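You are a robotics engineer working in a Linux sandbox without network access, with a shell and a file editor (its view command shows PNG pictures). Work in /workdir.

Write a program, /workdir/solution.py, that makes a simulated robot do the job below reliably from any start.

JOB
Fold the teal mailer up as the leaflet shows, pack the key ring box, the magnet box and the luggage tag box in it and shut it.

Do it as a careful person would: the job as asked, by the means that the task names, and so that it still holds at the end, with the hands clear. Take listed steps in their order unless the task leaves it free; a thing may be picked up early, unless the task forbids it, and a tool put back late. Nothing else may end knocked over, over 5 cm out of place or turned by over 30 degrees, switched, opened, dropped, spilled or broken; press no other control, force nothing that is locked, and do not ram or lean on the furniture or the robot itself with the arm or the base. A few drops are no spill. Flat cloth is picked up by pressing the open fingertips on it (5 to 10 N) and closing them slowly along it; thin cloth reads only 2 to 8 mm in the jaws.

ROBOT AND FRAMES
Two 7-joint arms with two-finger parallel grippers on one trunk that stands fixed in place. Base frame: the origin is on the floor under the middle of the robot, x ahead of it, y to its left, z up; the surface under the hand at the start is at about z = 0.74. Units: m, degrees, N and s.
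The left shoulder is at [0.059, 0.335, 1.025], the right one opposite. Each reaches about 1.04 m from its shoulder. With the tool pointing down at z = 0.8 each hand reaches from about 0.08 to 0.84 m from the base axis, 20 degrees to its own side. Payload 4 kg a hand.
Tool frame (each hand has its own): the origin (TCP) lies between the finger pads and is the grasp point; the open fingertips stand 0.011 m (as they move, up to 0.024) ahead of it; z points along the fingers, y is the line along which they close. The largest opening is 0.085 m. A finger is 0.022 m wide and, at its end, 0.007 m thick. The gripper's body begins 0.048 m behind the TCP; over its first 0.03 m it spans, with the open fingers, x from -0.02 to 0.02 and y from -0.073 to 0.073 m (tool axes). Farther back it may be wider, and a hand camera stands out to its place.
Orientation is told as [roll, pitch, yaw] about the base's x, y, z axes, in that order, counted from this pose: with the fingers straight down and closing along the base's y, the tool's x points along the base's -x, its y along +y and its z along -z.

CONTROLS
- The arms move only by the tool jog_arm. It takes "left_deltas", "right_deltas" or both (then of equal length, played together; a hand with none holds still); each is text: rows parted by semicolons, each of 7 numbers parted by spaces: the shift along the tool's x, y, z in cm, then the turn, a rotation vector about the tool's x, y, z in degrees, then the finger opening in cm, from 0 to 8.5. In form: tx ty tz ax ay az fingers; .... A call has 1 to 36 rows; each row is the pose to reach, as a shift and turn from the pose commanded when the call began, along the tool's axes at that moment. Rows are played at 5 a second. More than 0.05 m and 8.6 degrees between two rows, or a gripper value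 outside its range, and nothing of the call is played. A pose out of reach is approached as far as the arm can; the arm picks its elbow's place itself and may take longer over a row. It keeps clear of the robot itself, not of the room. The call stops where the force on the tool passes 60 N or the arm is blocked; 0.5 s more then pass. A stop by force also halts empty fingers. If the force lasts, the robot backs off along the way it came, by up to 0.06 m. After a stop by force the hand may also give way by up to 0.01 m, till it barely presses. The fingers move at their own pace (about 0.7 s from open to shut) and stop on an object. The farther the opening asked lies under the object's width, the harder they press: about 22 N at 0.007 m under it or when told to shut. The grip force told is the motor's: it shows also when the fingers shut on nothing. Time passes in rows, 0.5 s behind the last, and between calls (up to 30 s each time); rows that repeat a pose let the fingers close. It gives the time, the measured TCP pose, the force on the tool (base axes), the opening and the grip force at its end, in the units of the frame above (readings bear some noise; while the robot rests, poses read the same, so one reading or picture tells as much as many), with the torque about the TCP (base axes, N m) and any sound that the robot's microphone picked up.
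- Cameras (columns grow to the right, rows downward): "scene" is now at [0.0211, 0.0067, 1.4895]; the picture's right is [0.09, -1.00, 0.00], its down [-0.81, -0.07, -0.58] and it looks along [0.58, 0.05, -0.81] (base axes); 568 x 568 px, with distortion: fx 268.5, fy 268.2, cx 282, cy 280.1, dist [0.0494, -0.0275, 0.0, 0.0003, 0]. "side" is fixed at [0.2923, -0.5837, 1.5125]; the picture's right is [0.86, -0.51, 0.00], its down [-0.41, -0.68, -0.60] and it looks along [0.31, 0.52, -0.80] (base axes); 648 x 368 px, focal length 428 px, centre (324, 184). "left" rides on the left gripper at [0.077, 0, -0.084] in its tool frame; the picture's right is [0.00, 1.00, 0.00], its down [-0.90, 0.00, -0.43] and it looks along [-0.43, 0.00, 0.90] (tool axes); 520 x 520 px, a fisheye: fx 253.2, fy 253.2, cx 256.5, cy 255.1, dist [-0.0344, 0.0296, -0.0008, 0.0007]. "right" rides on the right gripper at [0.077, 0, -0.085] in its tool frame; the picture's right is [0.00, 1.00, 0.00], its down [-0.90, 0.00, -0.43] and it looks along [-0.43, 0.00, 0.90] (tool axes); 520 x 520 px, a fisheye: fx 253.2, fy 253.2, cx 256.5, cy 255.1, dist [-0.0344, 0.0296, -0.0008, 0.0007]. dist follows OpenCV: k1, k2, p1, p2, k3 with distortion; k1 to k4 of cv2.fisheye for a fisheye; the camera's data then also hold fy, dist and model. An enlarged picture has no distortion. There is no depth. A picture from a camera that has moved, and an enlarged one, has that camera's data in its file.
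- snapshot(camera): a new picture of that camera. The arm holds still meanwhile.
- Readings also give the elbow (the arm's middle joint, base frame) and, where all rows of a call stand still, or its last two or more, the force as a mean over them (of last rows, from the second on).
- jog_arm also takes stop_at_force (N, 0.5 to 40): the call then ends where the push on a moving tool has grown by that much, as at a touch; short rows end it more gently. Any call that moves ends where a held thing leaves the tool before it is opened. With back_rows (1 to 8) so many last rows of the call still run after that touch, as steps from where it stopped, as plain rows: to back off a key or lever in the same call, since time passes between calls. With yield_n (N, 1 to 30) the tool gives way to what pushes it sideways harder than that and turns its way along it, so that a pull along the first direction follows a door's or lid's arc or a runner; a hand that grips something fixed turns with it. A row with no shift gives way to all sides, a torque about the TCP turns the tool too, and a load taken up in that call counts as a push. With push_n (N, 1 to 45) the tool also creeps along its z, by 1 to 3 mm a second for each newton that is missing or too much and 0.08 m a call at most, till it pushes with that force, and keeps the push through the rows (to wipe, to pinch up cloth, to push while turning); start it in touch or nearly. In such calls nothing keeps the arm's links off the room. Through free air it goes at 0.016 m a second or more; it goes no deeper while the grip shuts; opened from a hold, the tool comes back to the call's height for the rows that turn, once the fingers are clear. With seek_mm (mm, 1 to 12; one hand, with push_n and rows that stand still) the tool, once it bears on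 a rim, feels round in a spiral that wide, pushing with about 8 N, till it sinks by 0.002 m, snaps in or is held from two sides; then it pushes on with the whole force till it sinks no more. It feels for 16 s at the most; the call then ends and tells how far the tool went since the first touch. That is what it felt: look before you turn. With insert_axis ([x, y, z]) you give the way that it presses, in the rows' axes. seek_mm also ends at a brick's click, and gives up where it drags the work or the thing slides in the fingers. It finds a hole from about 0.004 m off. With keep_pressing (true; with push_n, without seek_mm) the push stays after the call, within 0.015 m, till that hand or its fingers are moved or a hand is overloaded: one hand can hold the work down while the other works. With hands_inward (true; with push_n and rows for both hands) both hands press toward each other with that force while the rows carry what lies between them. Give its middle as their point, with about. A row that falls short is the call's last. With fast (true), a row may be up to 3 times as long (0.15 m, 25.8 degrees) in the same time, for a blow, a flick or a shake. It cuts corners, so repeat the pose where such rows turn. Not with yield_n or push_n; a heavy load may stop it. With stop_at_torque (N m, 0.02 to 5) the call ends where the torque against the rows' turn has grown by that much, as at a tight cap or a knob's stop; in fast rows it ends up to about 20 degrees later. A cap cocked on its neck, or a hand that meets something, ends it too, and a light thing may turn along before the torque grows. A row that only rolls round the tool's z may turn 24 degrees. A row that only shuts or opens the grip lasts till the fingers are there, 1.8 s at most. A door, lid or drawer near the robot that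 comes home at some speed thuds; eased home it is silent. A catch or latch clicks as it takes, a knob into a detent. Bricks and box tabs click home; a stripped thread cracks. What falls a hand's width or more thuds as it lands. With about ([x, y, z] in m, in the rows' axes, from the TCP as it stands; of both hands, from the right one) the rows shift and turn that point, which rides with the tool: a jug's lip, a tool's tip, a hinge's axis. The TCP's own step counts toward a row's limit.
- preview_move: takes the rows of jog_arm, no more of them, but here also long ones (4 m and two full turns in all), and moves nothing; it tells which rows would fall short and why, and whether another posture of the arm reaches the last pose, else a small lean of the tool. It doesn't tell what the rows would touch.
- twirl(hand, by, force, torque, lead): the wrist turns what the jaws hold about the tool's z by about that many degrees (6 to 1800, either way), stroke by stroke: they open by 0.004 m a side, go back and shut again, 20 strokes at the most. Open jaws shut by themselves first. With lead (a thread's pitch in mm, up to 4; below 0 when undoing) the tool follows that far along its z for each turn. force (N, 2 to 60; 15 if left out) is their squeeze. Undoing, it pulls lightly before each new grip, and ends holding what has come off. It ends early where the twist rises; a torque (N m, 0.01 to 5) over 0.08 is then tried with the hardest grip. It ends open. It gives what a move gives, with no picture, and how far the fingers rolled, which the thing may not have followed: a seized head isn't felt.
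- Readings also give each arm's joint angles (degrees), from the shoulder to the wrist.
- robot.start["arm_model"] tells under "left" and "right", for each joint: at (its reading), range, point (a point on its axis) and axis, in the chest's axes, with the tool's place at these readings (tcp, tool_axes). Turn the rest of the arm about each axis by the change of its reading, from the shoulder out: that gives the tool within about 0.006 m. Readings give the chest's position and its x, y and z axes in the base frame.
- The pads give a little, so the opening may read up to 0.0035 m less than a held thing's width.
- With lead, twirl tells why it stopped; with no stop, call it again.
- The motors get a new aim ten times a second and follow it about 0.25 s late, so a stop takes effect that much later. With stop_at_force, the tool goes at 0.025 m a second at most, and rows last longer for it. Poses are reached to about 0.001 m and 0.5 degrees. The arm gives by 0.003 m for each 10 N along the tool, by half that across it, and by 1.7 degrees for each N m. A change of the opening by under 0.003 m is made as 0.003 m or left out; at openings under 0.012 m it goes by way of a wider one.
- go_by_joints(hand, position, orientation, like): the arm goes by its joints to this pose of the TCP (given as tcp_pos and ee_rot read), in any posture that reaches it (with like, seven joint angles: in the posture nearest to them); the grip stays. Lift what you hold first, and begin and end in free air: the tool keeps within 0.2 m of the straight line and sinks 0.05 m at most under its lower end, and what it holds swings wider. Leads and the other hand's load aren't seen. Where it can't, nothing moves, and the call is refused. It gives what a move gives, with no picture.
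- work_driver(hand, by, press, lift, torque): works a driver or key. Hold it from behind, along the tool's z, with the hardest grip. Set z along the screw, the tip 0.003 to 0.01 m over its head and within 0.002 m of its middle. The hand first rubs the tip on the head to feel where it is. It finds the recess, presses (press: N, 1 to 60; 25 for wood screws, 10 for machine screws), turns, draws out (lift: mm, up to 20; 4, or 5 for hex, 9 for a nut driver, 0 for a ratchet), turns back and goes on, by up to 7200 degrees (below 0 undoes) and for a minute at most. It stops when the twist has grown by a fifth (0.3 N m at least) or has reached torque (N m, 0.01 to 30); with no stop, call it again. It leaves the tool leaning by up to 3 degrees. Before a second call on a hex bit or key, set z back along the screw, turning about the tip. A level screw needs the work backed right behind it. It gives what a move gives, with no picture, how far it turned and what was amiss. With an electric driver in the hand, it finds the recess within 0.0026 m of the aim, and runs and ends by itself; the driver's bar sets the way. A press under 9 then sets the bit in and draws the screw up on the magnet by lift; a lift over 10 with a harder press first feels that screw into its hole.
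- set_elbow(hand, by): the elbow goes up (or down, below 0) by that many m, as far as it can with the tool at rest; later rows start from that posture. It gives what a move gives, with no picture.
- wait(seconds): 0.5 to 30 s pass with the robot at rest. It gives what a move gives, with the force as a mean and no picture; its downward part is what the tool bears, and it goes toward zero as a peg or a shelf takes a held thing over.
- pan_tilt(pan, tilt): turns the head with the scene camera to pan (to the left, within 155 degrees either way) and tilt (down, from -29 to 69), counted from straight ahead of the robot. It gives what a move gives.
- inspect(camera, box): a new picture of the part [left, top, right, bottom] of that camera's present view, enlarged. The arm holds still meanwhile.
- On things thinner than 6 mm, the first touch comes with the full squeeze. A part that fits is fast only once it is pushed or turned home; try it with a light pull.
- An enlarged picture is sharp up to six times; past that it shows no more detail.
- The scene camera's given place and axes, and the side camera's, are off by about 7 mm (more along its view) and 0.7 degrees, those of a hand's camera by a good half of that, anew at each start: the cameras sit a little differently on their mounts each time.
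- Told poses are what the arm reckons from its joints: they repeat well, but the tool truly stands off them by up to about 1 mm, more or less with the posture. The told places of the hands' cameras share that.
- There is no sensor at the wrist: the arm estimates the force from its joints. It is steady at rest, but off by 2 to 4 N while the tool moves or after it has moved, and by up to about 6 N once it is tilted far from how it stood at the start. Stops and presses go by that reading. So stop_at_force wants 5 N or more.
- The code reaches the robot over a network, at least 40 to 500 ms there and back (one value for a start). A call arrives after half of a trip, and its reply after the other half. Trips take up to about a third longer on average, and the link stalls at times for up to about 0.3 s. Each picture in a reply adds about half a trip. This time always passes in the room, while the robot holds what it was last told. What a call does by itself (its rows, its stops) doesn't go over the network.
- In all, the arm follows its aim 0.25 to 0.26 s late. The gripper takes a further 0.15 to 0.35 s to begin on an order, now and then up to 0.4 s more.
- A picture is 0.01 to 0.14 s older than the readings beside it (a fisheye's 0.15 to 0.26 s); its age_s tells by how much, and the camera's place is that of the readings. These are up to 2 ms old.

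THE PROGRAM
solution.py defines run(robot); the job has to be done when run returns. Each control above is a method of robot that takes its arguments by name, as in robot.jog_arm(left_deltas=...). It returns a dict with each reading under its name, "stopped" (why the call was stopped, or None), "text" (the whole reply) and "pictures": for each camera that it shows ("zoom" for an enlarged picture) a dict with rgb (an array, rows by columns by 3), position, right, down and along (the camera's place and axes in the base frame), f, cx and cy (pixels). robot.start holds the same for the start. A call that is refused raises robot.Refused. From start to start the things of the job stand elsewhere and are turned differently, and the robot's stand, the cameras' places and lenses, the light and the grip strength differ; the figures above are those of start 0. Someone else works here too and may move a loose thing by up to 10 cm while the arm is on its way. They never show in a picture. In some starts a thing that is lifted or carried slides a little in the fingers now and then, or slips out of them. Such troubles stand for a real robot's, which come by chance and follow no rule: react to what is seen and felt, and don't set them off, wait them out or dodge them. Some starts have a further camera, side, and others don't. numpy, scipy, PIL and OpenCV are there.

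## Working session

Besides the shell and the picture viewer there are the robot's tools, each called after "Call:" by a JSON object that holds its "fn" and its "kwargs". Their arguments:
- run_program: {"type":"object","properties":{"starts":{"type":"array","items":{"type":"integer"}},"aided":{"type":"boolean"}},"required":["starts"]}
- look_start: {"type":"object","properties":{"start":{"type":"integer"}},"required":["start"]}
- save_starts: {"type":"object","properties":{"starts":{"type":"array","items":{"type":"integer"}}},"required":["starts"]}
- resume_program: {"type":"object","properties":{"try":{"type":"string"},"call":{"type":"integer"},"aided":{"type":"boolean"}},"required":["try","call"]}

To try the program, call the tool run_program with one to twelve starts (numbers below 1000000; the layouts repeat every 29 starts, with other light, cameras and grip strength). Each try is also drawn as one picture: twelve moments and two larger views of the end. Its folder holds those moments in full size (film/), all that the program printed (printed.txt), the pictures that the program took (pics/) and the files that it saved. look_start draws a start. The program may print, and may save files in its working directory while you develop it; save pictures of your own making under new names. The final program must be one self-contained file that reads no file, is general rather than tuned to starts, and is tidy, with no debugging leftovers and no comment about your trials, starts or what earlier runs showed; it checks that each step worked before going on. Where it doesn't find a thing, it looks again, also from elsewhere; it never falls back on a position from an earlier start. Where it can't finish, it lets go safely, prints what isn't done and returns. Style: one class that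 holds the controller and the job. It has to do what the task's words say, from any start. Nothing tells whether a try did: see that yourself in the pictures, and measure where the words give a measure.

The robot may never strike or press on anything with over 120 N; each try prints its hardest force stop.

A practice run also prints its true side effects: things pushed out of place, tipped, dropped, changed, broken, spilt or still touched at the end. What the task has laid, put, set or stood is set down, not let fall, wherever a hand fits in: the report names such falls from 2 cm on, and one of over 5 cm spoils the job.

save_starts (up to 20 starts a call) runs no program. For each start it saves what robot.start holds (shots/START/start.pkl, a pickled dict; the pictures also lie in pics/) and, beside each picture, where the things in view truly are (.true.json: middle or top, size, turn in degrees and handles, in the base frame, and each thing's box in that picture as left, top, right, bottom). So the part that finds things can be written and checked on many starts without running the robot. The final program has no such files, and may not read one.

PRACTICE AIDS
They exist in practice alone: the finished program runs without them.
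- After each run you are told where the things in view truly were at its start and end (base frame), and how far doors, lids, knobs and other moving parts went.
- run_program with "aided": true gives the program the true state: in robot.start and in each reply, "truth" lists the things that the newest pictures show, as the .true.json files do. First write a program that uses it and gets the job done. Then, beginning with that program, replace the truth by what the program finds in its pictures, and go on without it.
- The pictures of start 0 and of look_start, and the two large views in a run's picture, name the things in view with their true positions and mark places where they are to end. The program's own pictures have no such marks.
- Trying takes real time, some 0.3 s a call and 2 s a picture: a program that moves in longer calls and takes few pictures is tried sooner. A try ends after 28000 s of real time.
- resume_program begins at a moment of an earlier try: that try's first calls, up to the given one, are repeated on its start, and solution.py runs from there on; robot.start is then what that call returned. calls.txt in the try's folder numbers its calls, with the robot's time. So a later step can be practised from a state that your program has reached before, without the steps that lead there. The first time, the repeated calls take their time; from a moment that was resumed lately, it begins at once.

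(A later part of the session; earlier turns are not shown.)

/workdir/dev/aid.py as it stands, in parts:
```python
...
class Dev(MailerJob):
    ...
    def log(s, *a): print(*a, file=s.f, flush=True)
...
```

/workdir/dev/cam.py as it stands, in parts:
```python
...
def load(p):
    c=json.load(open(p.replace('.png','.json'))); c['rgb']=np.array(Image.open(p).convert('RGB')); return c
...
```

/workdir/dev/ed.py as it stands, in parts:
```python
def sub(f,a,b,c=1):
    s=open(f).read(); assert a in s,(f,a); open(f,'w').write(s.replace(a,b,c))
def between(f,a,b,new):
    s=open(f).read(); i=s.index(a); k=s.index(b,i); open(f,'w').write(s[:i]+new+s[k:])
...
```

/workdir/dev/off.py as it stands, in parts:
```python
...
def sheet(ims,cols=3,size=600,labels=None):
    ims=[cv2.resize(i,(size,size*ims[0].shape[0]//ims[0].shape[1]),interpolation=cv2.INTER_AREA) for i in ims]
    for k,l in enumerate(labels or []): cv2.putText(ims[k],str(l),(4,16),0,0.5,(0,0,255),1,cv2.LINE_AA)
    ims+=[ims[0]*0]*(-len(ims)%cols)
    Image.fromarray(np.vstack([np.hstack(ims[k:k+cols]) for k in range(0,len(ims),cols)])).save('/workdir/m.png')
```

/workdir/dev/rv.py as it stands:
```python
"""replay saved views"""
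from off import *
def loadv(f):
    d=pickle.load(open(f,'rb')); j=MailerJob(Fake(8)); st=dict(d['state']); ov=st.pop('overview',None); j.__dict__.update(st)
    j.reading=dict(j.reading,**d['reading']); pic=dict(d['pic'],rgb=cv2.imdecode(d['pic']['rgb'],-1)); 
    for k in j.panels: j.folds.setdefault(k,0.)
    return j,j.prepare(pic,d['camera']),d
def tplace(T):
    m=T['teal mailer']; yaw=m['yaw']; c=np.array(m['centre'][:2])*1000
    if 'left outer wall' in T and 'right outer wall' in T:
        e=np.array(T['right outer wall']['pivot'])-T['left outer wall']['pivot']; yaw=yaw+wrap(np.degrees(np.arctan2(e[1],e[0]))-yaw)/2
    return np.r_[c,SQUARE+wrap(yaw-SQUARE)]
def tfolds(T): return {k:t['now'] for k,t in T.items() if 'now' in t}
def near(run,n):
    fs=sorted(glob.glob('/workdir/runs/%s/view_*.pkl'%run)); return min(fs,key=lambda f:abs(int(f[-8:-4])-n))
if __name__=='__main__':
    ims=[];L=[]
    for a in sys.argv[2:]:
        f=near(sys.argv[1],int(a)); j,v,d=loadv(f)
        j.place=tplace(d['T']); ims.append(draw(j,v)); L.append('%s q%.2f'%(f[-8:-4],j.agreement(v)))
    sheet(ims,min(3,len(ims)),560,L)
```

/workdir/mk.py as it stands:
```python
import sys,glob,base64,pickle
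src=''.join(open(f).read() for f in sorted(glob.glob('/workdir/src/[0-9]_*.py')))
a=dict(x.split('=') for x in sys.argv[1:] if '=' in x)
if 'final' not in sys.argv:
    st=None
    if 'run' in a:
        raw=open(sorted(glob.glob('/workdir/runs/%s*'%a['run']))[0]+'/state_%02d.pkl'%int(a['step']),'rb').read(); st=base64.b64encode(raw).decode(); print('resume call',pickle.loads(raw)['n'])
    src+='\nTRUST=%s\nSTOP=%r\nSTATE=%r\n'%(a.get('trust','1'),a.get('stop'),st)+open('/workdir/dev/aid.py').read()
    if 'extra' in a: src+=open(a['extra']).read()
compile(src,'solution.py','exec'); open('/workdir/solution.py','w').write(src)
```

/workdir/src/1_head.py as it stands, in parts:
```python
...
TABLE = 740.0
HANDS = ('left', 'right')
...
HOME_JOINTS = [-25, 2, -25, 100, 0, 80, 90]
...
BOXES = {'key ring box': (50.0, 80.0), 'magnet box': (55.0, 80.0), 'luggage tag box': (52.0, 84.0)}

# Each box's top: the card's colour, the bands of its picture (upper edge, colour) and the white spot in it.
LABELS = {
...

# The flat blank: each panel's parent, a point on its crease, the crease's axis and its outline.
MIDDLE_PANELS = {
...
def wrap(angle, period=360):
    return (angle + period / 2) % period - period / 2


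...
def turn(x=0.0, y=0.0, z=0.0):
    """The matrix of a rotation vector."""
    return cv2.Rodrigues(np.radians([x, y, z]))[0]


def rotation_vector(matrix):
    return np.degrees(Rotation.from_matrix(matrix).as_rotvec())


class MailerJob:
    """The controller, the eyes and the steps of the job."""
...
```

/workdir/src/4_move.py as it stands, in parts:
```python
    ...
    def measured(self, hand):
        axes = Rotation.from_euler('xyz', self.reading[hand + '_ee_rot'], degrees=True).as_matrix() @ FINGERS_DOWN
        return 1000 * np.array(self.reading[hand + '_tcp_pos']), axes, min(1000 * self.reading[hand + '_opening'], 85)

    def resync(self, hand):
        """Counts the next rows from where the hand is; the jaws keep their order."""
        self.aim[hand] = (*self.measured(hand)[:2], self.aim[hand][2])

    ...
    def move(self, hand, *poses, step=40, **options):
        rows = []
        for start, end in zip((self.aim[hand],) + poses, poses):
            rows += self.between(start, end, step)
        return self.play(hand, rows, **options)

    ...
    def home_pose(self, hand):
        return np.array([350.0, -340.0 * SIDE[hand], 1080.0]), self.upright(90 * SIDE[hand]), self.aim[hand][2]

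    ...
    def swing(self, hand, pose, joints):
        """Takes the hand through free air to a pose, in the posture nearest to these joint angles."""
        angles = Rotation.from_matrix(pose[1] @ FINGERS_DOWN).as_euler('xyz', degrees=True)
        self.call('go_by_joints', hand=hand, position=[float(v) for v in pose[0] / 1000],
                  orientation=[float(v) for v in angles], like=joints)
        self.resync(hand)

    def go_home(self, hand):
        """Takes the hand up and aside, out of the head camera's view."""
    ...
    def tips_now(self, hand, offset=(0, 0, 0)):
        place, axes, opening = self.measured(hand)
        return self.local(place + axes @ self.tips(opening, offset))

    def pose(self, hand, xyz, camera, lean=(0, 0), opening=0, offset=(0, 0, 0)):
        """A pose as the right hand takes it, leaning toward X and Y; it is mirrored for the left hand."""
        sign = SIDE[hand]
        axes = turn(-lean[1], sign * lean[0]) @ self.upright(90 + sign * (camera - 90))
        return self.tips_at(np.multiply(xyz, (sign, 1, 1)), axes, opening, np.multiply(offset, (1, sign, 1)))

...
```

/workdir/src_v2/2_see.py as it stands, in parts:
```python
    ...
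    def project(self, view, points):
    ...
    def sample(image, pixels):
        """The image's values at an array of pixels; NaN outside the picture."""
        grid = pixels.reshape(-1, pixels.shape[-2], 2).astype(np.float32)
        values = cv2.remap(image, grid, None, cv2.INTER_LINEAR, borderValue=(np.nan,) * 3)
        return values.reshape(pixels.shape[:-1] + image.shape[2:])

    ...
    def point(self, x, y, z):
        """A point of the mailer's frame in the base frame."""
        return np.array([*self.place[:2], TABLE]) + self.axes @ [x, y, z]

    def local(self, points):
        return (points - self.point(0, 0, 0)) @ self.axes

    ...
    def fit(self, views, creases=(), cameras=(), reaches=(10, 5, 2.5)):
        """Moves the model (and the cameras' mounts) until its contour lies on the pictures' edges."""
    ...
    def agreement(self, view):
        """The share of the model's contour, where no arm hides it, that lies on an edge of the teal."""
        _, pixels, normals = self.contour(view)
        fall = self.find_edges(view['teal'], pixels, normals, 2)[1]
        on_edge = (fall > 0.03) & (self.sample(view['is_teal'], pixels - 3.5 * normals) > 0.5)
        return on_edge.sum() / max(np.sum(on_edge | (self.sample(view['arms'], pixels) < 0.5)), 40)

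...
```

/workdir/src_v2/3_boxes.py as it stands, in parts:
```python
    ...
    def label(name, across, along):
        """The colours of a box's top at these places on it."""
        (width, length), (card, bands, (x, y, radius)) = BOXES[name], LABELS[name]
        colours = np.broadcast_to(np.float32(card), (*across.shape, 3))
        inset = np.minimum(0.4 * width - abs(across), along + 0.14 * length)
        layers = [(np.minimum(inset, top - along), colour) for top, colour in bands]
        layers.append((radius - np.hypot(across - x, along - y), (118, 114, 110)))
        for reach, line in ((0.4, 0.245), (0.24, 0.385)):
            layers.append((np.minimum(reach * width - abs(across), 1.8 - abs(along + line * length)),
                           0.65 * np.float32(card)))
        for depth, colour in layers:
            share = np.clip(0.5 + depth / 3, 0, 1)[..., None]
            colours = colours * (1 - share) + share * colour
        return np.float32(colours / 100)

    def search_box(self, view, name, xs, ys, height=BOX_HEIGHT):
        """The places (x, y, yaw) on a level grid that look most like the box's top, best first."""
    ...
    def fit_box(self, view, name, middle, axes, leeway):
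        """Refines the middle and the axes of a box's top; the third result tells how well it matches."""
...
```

```bash
cd /workdir/dev; cat > k3.py <<'E'
from rv import *
import re
# inside views: error with and without refit of the mailer in the same view
for lf in sorted(glob.glob('/workdir/runs/052_*/log.txt')):
    run=lf.split('/')[-2]
    for f in sorted(glob.glob('/workdir/runs/%s/view_*.pkl'%run)):
        if int(f[-8:-4])<330: continue
        d=pickle.load(open(f,'rb'))
        if not d['step'].startswith('pack') or d['camera']=='scene' or d['reading'][d['camera']+'_opening']<0.08: continue
        name=d['step'][9:]; T=d['T']; tp=tplace(T); c=turn(z=-tp[2])@(np.array(T[name]['centre'])*1000-[*tp[:2],TABLE])
        if abs(c[0])>60: continue
        j,v,d=loadv(f); h=j.tips_now(d['camera'])
        if abs(h[0])>20 or h[2]>170: continue
        lev=3+16*(len(j.packed)+1); out=[]
        for refit in (0,1):
            if refit: j.fit([v],reaches=(6,3,2))
            m,a,q=max((j.fit_box(v,name,j.point(0,2,lev),turn(z=j.place[2]+e),(4,4,0,0,0,5)) for e in (0,180)),key=lambda r:r[2])
            out.append((j.local(m)-c)[:2])
        print(run[4:],f[-8:-4],d['camera'][0],name[:3],c.round(1),'err',out[0],'refit',out[1],'m %.2f q %.2f'%(q,j.agreement(v)))
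E
python3 k3.py
```

```text
start11 0412 l key [-0. -1. 11.] err [-1.   0.4] refit [-1.4 -0.4] m 0.83 q 0.75
start11 0438 r mag [ 0.  3. 27.] err [ 0.6 -2.2] refit [-1.3 -1.2] m 0.95 q 0.75
start11 0464 l lug [ 0.  1. 43.] err [-0.4  1.9] refit [-1.  1.] m 0.96 q 0.75
start12 0390 l key [-2. -1. 11.] err [1.9 0.6] refit [0.8 0.3] m 0.74 q 0.72
start12 0397 r key [-2. -1. 11.] err [2.4 1.9] refit [ 0.5 -0.1] m 0.76 q 0.69
start12 0420 r mag [-1. -0. 27.] err [1.5 0.6] refit [-0.2 -1.5] m 0.94 q 0.68
start12 0474 l lug [ 0. -1. 43.] err [ 0.4 -1.2] refit [-0.  -1.7] m 0.95 q 0.73
start13 0442 l key [-1. -4. 11.] err [-0.6  1.9] refit [-0.4 -0.5] m 0.77 q 0.75
start13 0465 r mag [-1.  2. 27.] err [ 0.6 -2.3] refit [ 0.2 -1.2] m 0.95 q 0.75
start13 0492 l lug [-0. -5. 43.] err [-0.7  1. ] refit [ 0.2 -1.3] m 0.95 q 0.75
start13 0499 r lug [-0. -5. 43.] err [ 1.1 -2.6] refit [ 1.  -1.3] m 0.95 q 0.76
start13 0518 r lug [ 8. -4. 43.] err [ 0.9 -3.3] refit [ 0.6 -0.9] m 0.95 q 0.75
start13 0525 r lug [ 8.7 -7.  43. ] err [-29.4   4.7] refit [-24.1   9.9] m 0.72 q 0.09
start14 0421 l key [ 1.  2. 11.] err [-0.6 -1.3] refit [-0.1 -0.8] m 0.80 q 0.65
start14 0444 r mag [-1.  3. 27.] err [0.7 0.4] refit [0.4 0. ] m 0.95 q 0.67
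start14 0471 l lug [-1.  1. 43.] err [-0.5 -2.4] refit [ 0.2 -1.4] m 0.95 q 0.65
start15 0381 l key [-1. -2. 11.] err [6.  1.9] refit [ 1.7 -0.4] m 0.77 q 0.66
start15 0404 r mag [-2.  0. 27.] err [-0.2  0.8] refit [ 1.2 -0.2] m 0.95 q 0.69
start15 0432 l lug [-1.1 -3.  43. ] err [5.7 1.4] refit [ 1.6 -0.8] m 0.95 q 0.68
start4 0405 l key [-1. -3. 11.] err [-0.   1.9] refit [-0.5  0.2] m 0.80 q 0.73
start4 0428 r mag [-2. -1. 27.] err [3.5 0.6] refit [ 0.6 -1.3] m 0.95 q 0.71
start4 0455 l lug [-2.  1. 43.] err [0.4 1.9] refit [0.2 0.5] m 0.96 q 0.72
start5 0426 l key [ 1. -1. 11.] err [0.1 0.9] refit [0.8 0.2] m 0.79 q 0.74
start5 0449 r mag [ 0.  6. 27.] err [-2.7 -4.3] refit [0.2 0.2] m 0.95 q 0.64
start5 0476 l lug [ 1.  2. 43.] err [-0.7  0.8] refit [0.1 0.3] m 0.96 q 0.74
start7 0441 l key [ 1.  1. 11.] err [-1.6 -0.1] refit [-1.3 -1.3] m 0.78 q 0.71
start7 0464 r mag [ 2.  2. 27.] err [0.2 3.3] refit [-0.9  1.4] m 0.95 q 0.73
start7 0490 l lug [ 1.  3. 43.] err [-0.4  0.8] refit [0.  0.1] m 0.95 q 0.72
start8 0354 l key [ 1. -2. 11.] err [-0.4  0.3] refit [-1.  -1.4] m 0.82 q 0.66
start8 0377 r mag [ 1.  1. 27.] err [1.5 0.7] refit [ 0.5 -1. ] m 0.96 q 0.75
start8 0404 l lug [-1.  2. 43.] err [-0.1  0.7] refit [-0.4 -0.4] m 0.95 q 0.68
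start9 0425 l key [ 2. -0. 11.] err [-3.9 -1.8] refit [-0.2  0.3] m 0.68 q 0.75
start9 0432 r key [ 2. -0. 11.] err [ 0.7 -0.6] refit [0.6 0.3] m 0.69 q 0.69
start9 0456 r key [ 2. -0. 11.] err [ 0.9 -0.5] refit [0.3 0.4] m 0.68 q 0.69
start9 0480 r key [ 2. -0. 11.] err [ 0.5 -0.6] refit [0.2 0.5] m 0.68 q 0.69
```

```bash
cd /workdir; cp -r src src_v3; cat > dev/x2.py <<'E'

def run(robot):
    s = Dev(robot); s.left_edge = 900
    for hand in HANDS: s.go_home(hand)
    s.place = np.array([480., -50, -90])
    def err(h, p): m = s.measured(h); return np.r_[m[0] - p[0], rotation_vector(m[1] @ p[1].T)].round(1)
    for mode in ('measured', 'target', 'measured', 'target'):
        for hand in HANDS:
            s.move(hand, s.pose(hand, (200, 0, 250), 200))
            home = s.home_pose(hand); s.swing(hand, home, HOME_JOINTS); e0 = err(hand, home)
            if mode == 'target': s.aim[hand] = home
            p = s.pose(hand, (130, 0, 130), 180, (35, 0), 60); s.move(hand, p); e1 = err(hand, p)
            p = s.pose(hand, (20, 0, 110), 270, (10, -6), 60); s.move(hand, p); e2 = err(hand, p)
            s.resync(hand)
            p = s.pose(hand, (20, 0, 80), 270, (10, -6), 60); s.move(hand, p); e3 = err(hand, p)
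            print(mode[0], hand[0], e0, e1, e2, e3)
            s.go_home(hand)
E
python3 mk.py trust=0 extra=dev/x2.py
```

```text
(no output)
```

Call:
{"fn": "run_program", "kwargs": {"starts": [8], "aided": true}}

```text
start 8: the program ran to its end; ended at 147 s after 67 calls; force stops 0; side effects: none; picture: runs/053_start8/film.png
truly, at the start (base frame, m): teal mailer middle [0.459, 0.048, 0.741], turned -89.0 degrees; key ring box middle [0.623, 0.255, 0.748], turned -148.0 degrees; teal mailer inside top [0.463, 0.048, 0.743], turned -89.0 degrees; magnet box middle [0.521, -0.246, 0.748], turned -138.0 degrees; luggage tag box middle [0.626, 0.408, 0.748], turned 128.0 degrees; teal mailer right back ear middle [0.543, -0.068, 0.741], turned to 0.0 degrees (shut 90.0, open 0.0); teal mailer right wall top middle [0.462, -0.117, 0.741], turned to -0.0 degrees (shut 90.0, open 0.0); teal mailer right outer wall middle [0.461, -0.082, 0.741], turned to -0.0 degrees (shut 90.0, open 0.0); teal mailer right inner wall middle [0.463, -0.151, 0.741], turned to -0.0 degrees (shut 90.0, open 0.0); teal mailer right lid wing middle [0.625, -0.059, 0.741], turned to 0.0 degrees (shut 90.0, open 0.0); teal mailer back wall middle [0.542, 0.049, 0.741], turned to -0.0 degrees (shut 90.0, open 0.0); teal mailer right front ear middle [0.38, -0.071, 0.741], turned to -0.0 degrees (shut 90.0, open 0.0); teal mailer lid middle [0.623, 0.051, 0.741], turned to -0.0 degrees (shut 90.0, open 0.0); teal mailer front wall middle [0.376, 0.046, 0.741], turned to 0.0 degrees (shut 90.0, open 0.0); teal mailer left inner wall middle [0.455, 0.247, 0.741], turned to -0.0 degrees (shut 90.0, open 0.0); teal mailer tuck flap middle [0.701, 0.052, 0.741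], turned to -0.0 degrees (shut 90.0, open 0.0)
truly, at the end (base frame, m): teal mailer middle [0.459, 0.048, 0.741], turned -89.0 degrees; key ring box middle [0.623, 0.255, 0.748], turned -148.0 degrees; teal mailer inside top [0.463, 0.048, 0.743], turned -89.0 degrees; magnet box middle [0.521, -0.246, 0.748], turned -138.0 degrees; luggage tag box middle [0.626, 0.408, 0.748], turned 128.0 degrees; teal mailer left inner wall middle [0.455, 0.247, 0.741], turned to -0.0 degrees (shut 90.0, open 0.0); teal mailer left wall top middle [0.456, 0.213, 0.741], turned to -0.0 degrees (shut 90.0, open 0.0); teal mailer left front ear middle [0.375, 0.164, 0.741], turned to -0.0 degrees (shut 90.0, open 0.0); teal mailer left outer wall middle [0.457, 0.178, 0.741], turned to -0.0 degrees (shut 90.0, open 0.0); teal mailer right inner wall middle [0.463, -0.151, 0.741], turned to -0.0 degrees (shut 90.0, open 0.0); teal mailer right wall top middle [0.462, -0.117, 0.741], turned to -0.0 degrees (shut 90.0, open 0.0); teal mailer left back ear middle [0.538, 0.167, 0.741], turned to 0.0 degrees (shut 90.0, open 0.0); teal mailer right front ear middle [0.38, -0.071, 0.741], turned to -0.0 degrees (shut 90.0, open 0.0); teal mailer right outer wall middle [0.461, -0.082, 0.741], turned to -0.0 degrees (shut 90.0, open 0.0); teal mailer front wall middle [0.376, 0.046, 0.741], turned to 0.0 degrees (shut 90.0, open 0.0)
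truly, parts that move: teal mailer right back ear turns from 90 (shut) to 0 (open) degrees: 0 at the start, 0 to 0 on the way, 0 at the end; teal mailer right wall top turns from 90 (shut) to 0 (open) degrees: -0 at the start, -0 to -0 on the way, -0 at the end; teal mailer right outer wall turns from 90 (shut) to 0 (open) degrees: -0 at the start, -0 to -0 on the way, -0 at the end; teal mailer right inner wall turns from 90 (shut) to 0 (open) degrees: -0 at the start, -0 to -0 on the way, -0 at the end; teal mailer right lid wing turns from 90 (shut) to 0 (open) degrees: 0 at the start, 0 to 0 on the way, 0 at the end; teal mailer back wall turns from 90 (shut) to 0 (open) degrees: -0 at the start, -0 to -0 on the way, -0 at the end; teal mailer right front ear turns from 90 (shut) to 0 (open) degrees: -0 at the start, -0 to -0 on the way, -0 at the end; teal mailer lid turns from 90 (shut) to 0 (open) degrees: -0 at the start, -0 to -0 on the way, -0 at the end
m l [ 0.1  0.3 -0.3  0.   0.1 -0.1] [ 1.1 -0.3  0.6  0.1  0.2 -0.1] [ 0.9 -0.   0.1 -0.1 -0.  -0. ] [ 0.1 -0.5  0.8 -0.2 -0.   0.1]
m r [-0.5 -0.9  0.1 -0.  -0.2 -0.2] [-1.3  0.7 -0.6  0.1  0.1  0.4] [-1.2  2.  -0.6  0.1 -0.   0.1] [-0.6 -0.8 -0.3  0.1  0.3  0.1]
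t l [-0.4 -0.2 -0.3  0.1 -0.1 -0.1] [ 0.2 -0.4  0.2  0.2  0.1 -0.1] [-0.1 -0.  -0.1  0.   0.3 -0. ] [-0.  -0.   0.1  0.  -0.3 -0. ]
t r [-0.9 -1.2  0.4 -0.1  0.1  0.1] [-0.8 -0.1  0.5 -0.1  0.3  0.1] [-0.6 -0.5  0.2 -0.  -0.  -0.1] [ 0.8  0.7 -0.1  0.1 -0.  -0.2]
m l [-0.3  0.5  0.3  0.  -0.2  0.1] [-0.2 -1.1 -1.  -0.   0.3 -0.2] [-0.1 -1.4 -1.  -0.2  0.3 -0.2] [-1.   0.5  1.1  0.2  0.2  0.3]
m r [ 0.5 -0.1  0.2 -0.1 -0.1  0. ] [-0.9  1.2 -0.4  0.1  0.2  0.1] [ 0.5  1.2 -0.1 -0.   0.1 -0.1] [-1.  -0.3 -0.1 -0.   0.2 -0.1]
t l [ 0.1 -0.1 -0.1  0.2 -0.  -0.3] [-0.8  0.3 -0.5  0.3  0.1 -0.2] [ 0.3  0.2  0.1 -0.1 -0.  -0.2] [-0.4  0.5  0.3 -0.2 -0.  -0. ]
t r [ 0.5  0.2  0.  -0.1  0.3 -0.1] [ 0.8  0.4  0.1 -0.2  0.1  0.3] [ 0.4 -0.2  0.3 -0.  -0.  -0.2] [-0.6 -0.2 -0.1 -0.  -0.   0.4]
```

```bash
cd /workdir; grep -h "TROUBLE" runs/052_start{14,5,13,4,7,11,15}/log.txt | cut -c1-330; grep -B7 -A3 "TROUBLE 287" runs/052_start14/log.txt | cut -c1-150;  grep -B8 -A6 "finger came" runs/052_start5/log.txt | cut -c1-170; cat dev/ed.py
```

```text
!! TROUBLE 287 fold the left front ear in | go_by_joints was refused: it found no way there; nothing moved
!! TROUBLE 63 set the magnet box aside | a finger came down on the magnet box
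!! TROUBLE 188 crease the back wall | stopped in row 3 (left hand): the force on the tool passed its limit at 60 N (the readings are from after the stop); the commanded pose is now the measured one
!! TROUBLE 495 pack the luggage tag box | the luggage tag box does not lie in the mailer as it should
!! TROUBLE 504 pack the luggage tag box | stopped in row 14 (right hand): the force on the tool passed its limit at 76 N (the readings are from after the stop); the commanded pose is now the measured one
!! TROUBLE 527 pack the luggage tag box | the left hand fell short
!! TROUBLE 529 pack the luggage tag box | the left hand fell short
!! TROUBLE 531 pack the luggage tag box | the left hand fell short
!! TROUBLE 533 pack the luggage tag box | the left hand fell short
!! TROUBLE 535 pack the luggage tag box | the left hand fell short
!! TROUBLE 537 pack the luggage tag box | the left hand fell short
   279 jog left tip [-115.1  -24.6   11.7] F [-2.8  0.6  0.7] w 0.0 q [ 26  41  11 115 116 -34 -44]  
   280 jog left tip [-87.  -19.9  11. ] F [-0.3  0.8  0.7] w 0.0 q [ 27  42   6 109 129 -34 -22]  
   281 jog left tip [-72.3 -28.3  10.5] F [-0.5 -0.6  0. ] w 0.0 q [ 27  42   2 108 135 -31  -5]  
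   283 jog left tip [-94.  -18.7  11.7] F [-2.5 -0.5  0.7] w 0.0 q [ 28  42   9 110 125 -35 -29]  
   284 jog left tip [-120.4  -29.4   11.4] F [-1.5 -0.4  0.3] w 0.0 q [ 24  41  10 117 113 -34 -41]  
   285 jog left tip [-170.2   -0.9   39.4] F [-1.  -1.3 -1.8] w 0.0 q [  2  44   4 115 112 -48 -10]  
   286 jog left tip [-221.    69.4   99.2] F [-0.2 -1.9  0.2] w 0.0 q [ 13  32  14 135  52 -39  45]  
!! TROUBLE 287 fold the left front ear in | go_by_joints was refused: it found no way there; nothing moved
   288 jog left tip [-250.9   31.3  149.2] F [-0.5  0.  -0.4] w 0.0 q [  6  20  12 139  67 -35  36]  
   289 jog left tip [-252.    31.5  242.6] F [ 0.4 -1.5 -0.8] w 0.0 q [  5   4   9 131 106 -30  -9]  
   290 go_ left tip [-390.7 -115.9  315.6] F [-0.3  0.3 -2.2] w 0.0 q [-18  -2 -14 102  -1  80  93]  
   56 go_ left tip [-405.6  199.   324.1] F [ 0.   0.2 -0.4] w 70.4 q [-21  -2 -17 102  -1  80  93]  
== 5 set the magnet box aside (call 56)
 box 57 mb scene [ 616. -290.  -74.] z 0.748 tilt 0 err [-0.6  0.  -1.7] m 0.93
 box 58 mb scene [ 616. -290.  -74.] z 0.748 tilt 0 err [-0.6  0.  -1.4] m 0.93
   59 jog right tip [270.5  85.2  69. ] F [0.6 2.6 1.7] w 85.2 q [ 6 46  4 80 -3 54 13]  
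 box 61 mb right [ 616. -290.  -74.] z 0.748 tilt 0 err [-0.3 -0.2 -1.9] m 0.95
   62 jog right tip [270.5  85.3  29.3] F [-0.5  2.5  1.5] w 77.2 q [ 6 50  4 81 -4 50 13]  
   63 jog right tip [271.4  84.9  14.5] F [-0.4  4.   3.6] w 77.6 q [ 6 51  4 82 -3 47 12] stopped in row 6 (right hand): the force on the tool changed by as muc 
!! TROUBLE 63 set the magnet box aside | a finger came down on the magnet box
   64 jog right tip [270.8  85.   83.4] F [ 1.1  1.8 -0.6] w 77.2 q [ 6 45  4 79 -3 56 12]  
   65 jog right tip [272.2  85.  245.6] F [1.3 0.9 0.4] w 77.2 q [ 6 36  4 64 -2 80 12]  
   66 go_ right tip [ 168.9 -165.1  325.3] F [1.3 1.3 1.4] w 77.2 q [-14  -2 -12 102   0  80  93]  
 box 67 mb scene [ 643. -349.  -72.] z 0.748 tilt 0 err [-1.1  0.1 -2.1] m 0.93
 box 68 mb scene [ 643. -349.  -72.] z 0.748 tilt 0 err [-1.2  0.2 -1.6] m 0.93
   69 jog right tip [332.9  76.   70. ] F [0.1 0.7 1.7] w 85.2 q [ 2 49  7 74 -6 58 22]  
def sub(f,a,b,c=1):
    s=open(f).read(); assert a in s,(f,a); open(f,'w').write(s.replace(a,b,c))
def between(f,a,b,new):
    s=open(f).read(); i=s.index(a); k=s.index(b,i); open(f,'w').write(s[:i]+new+s[k:])
H,S,B,M,P,F,N=['/workdir/src/%s.py'%n for n in('1_head','2_see','3_boxes','4_move','5_prepare','6_fold','7_finish')]
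A='/workdir/dev/aid.py'
```

```bash
cd /workdir/dev; cat > k4.py <<'E'
from rv import *
# rectified tops from the close looks before picking
rows=[]
acc={}
for f in sorted(glob.glob('/workdir/runs/052_*/view_*.pkl')):
    d=pickle.load(open(f,'rb'))
    if not (d['step'].startswith('pack') or d['step'].startswith('set')) or d['camera']=='scene' or d['reading'][d['camera']+'_opening']<0.08: continue
    name=[n for n in BOXES if n in d['step']][0]; t=d['T'][name]
    if t['centre'][2]>0.749: continue
    j,v,d=loadv(f); c=np.array(t['centre'])*1000+[0,0,8]
    if np.linalg.norm(j.measured(d['camera'])[0]-c)>100: continue
    m,a,q=j.fit_box(v,name,c,turn(z=t['yaw']),(4,4,0,0,0,5))
    w,l=BOXES[name]; ac,al=np.meshgrid(np.arange(-32,32,0.25),np.arange(46,-46,-0.25))
    im=j.sample(v['rgb'],j.project(v,m+np.dstack([ac,al,0*ac])@a.T))
    acc.setdefault(name,[]).append((im,q,(m-c)@turn(z=t['yaw']),wrap(np.degrees(np.arctan2(a[1,0],a[0,0]))-t['yaw'])))
ims=[]
for name,l in acc.items():
    print(name,len(l),'match',np.round([min(x[1] for x in l),np.mean([x[1] for x in l])],2).tolist(),'offset',np.mean([x[2] for x in l],0),np.std([x[2] for x in l],0),np.mean([x[3] for x in l]))
    im=np.nanmean([x[0] for x in l],0); np.save('/tmp/top_%s.npy'%name[:3],im)
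    ims+=[np.uint8(np.clip(im*200,0,255)),np.uint8(np.clip(MailerJob.label(name,ac,al)*200,0,255))]
sheet(ims,6,256)
E
python3 k4.py
```

```text
key ring box 16 match [0.87, 0.88] offset [ 0.1 -0.8  0. ] [1.4 1.2 0. ] -0.10080569171964093
magnet box 20 match [0.9, 0.95] offset [ 0.6 -0.8  0. ] [1.1 1.6 0. ] -0.7746208524289173
luggage tag box 14 match [0.95, 0.96] offset [-0.6 -1.1  0. ] [1.1 1.4 0. ] -0.4745241452988722
```

View /workdir/m.png

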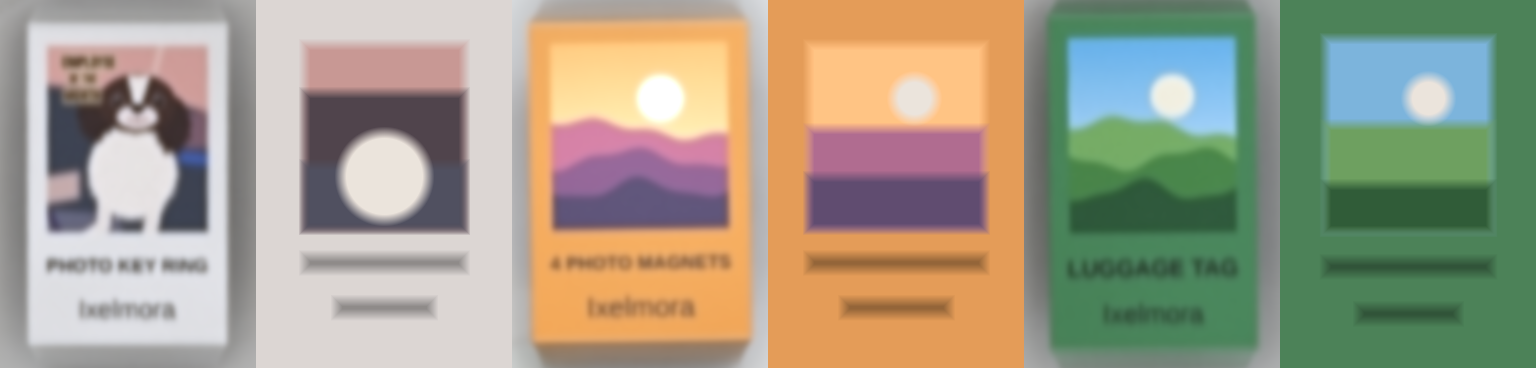

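```bash
cd /workdir; PYTHONPATH=dev python3 - <<'E'
from ed import *
between(H,"# Each box's top","# The flat blank",'''# Each box's top: the card's colour, the bands of its picture (upper edge, colour) and the white spots in it.
LABELS = {
    'key ring box': ((110, 107, 106), [(35, (100, 76, 74)), (23, (40, 34, 38)), (5, (40, 40, 48))],
                     [(1, 2, 11), (2, 17, 4.5), (2, 24, 2.5)]),
    'magnet box': ((114, 78, 44), [(35, (130, 98, 66)), (14, (88, 54, 72)), (2, (48, 38, 56))], [(4.5, 21.5, 5.5)]),
    'luggage tag box': ((38, 65, 44), [(36.5, (62, 90, 110)), (15, (55, 80, 48)), (0, (24, 46, 28))],
                        [(5, 21.5, 5.5)]),
}

''')
sub(B,"(card, bands, (x, y, radius)) =","(card, bands, spots) =")
sub(B,"layers.append((radius - np.hypot(across - x, along - y), (118, 114, 110)))","layers += [(radius - np.hypot(across - x, along - y), (118, 114, 110)) for x, y, radius in spots]")
E
cd dev; cat > k5.py <<'E'
from rv import *
import collections
def variants(j,v,name,m,a):
    w,l=BOXES[name]; ac,al=np.meshgrid(np.arange(2.5-w/2,w/2-2,1.5),np.arange(2.5-l/2,l/2-2,1.5))
    px=j.project(v,m+np.dstack([ac,al,0*ac])@a.T); lab=j.label(name,ac,al)
    im=cv2.GaussianBlur(v['rgb'],(0,0),v['f']/np.linalg.norm(m-v['position']))
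    c=np.nan_to_num(j.sample(im,px)); nz=lambda x:(x-x.mean())/(x.std()+1e-6)
    basis=np.dstack([1+0*ac,ac,al]); lit=(basis*lab.mean(2,keepdims=True)).reshape(-1,3)
    sh=basis@np.linalg.lstsq(lit,c.mean(2).ravel(),rcond=None)[0]
    c2=c/np.maximum(sh,0.1)[...,None]
    return np.mean(nz(c)*nz(lab)),np.mean(nz(c2)*nz(lab)),np.nanmean(j.sample(v['is_teal'],px)),np.sqrt(np.mean((c2-lab)**2))/lab.std()
T=collections.defaultdict(list);Fa=collections.defaultdict(list)
fs=sorted(glob.glob('/workdir/runs/052_*/view_*.pkl')); cnt=0
for f in fs:
    d=pickle.load(open(f,'rb'))
    if not d['step'].startswith(('pack','set')): continue
    name=[n for n in BOXES if n in d['step']][0]; t=d['T'][name]; c=np.array(t['centre'])*1000+[0,0,8]
    if d['camera']=='scene':
        if d['pic'].get('dist') is None: continue
        cnt+=1
        if cnt%3: continue
    elif d['reading'][d['camera']+'_opening']<0.08: continue
    j,v,d=loadv(f); inside=np.abs(j.local(c)[:2]).max()<60 and d['step'].startswith('pack')
    if d['camera']=='scene':
        if inside: continue
        kind='scene'; xs,ys=np.arange(j.edge-50,j.far+200,3),np.arange(-800.,800,3); h=16
    else:
        tip=j.tips_now(d['camera']); over=abs(tip[0])<20 and 140<tip[2]<160
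        if over: kind='inside'; xs,ys=j.place[0]+np.arange(-75.,75,1.5),j.place[1]+np.arange(-140.,140,1.5); h=3+16*(len(j.packed)+1)
        elif tip[2]<80: kind='close'; xs,ys=c[0]+np.arange(-170.,170,2),c[1]+np.arange(-170.,170,2); h=16
        else: continue
    for nm in BOXES:
        tc=np.array(d['T'][nm]['centre'])*1000
        for x,y,yaw in j.search_box(v,nm,xs,ys,h):
            m,a,q=j.fit_box(v,nm,np.array([x,y,TABLE+h]),turn(z=yaw),(4,4,0,0,0,5)); r=variants(j,v,nm,m,a)
            if np.linalg.norm((m-tc)[:2])<12 and abs(tc[2]+8-TABLE-h)<3:
                if nm==name: T[nm,kind].append(r)
            elif np.linalg.norm((m-tc)[:2])>30: Fa[nm,kind].append(r)
np.set_printoptions(precision=2)
for k in sorted(T):
    t=np.array(T[k]); f=np.array(Fa[k]).reshape(-1,4); g=f[f[:,2]<0.5]
    print(k,len(t),'true min',t.min(0)[:2],'max teal/res',t.max(0)[2:],'| false',len(f),f.max(0,initial=0)[:2],'nonteal',g.max(0,initial=0)[:2],'res min',f[:,3].min(initial=9).round(2))
E
time python3 k5.py
```

```text
('key ring box', 'close') 16 true min [0.87 0.88] max teal/res [0.   0.48] | false 190 [0.54 0.55] nonteal [0.54 0.55] res min 0.88
('key ring box', 'inside') 14 true min [0.71 0.8 ] max teal/res [0.   0.62] | false 97 [0.46 0.44] nonteal [0.46 0.44] res min 1.0
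('key ring box', 'scene') 7 true min [0.81 0.81] max teal/res [0.  0.6] | false 81 [0.61 0.61] nonteal [0.61 0.61] res min 0.87
('luggage tag box', 'close') 14 true min [0.95 0.96] max teal/res [0.37 0.31] | false 182 [0.87 0.87] nonteal [0.87 0.87] res min 0.52
('luggage tag box', 'inside') 11 true min [0.95 0.95] max teal/res [0.77 0.34] | false 129 [0.79 0.75] nonteal [0.73 0.73] res min 0.7
('luggage tag box', 'scene') 10 true min [0.93 0.93] max teal/res [0.21 0.36] | false 78 [0.76 0.75] nonteal [0.75 0.75] res min 0.66
('magnet box', 'close') 21 true min [0.9 0.9] max teal/res [0.   0.46] | false 168 [0.77 0.76] nonteal [0.77 0.76] res min 0.67
('magnet box', 'inside') 9 true min [0.94 0.94] max teal/res [0.   0.39] | false 22 [0.7 0.7] nonteal [0.7 0.7] res min 0.79
('magnet box', 'scene') 9 true min [0.92 0.92] max teal/res [0.   0.39] | false 78 [0.77 0.78] nonteal [0.77 0.78] res min 0.65
real	5m16.503s
user	7m29.327s
sys	0m0.631s
```

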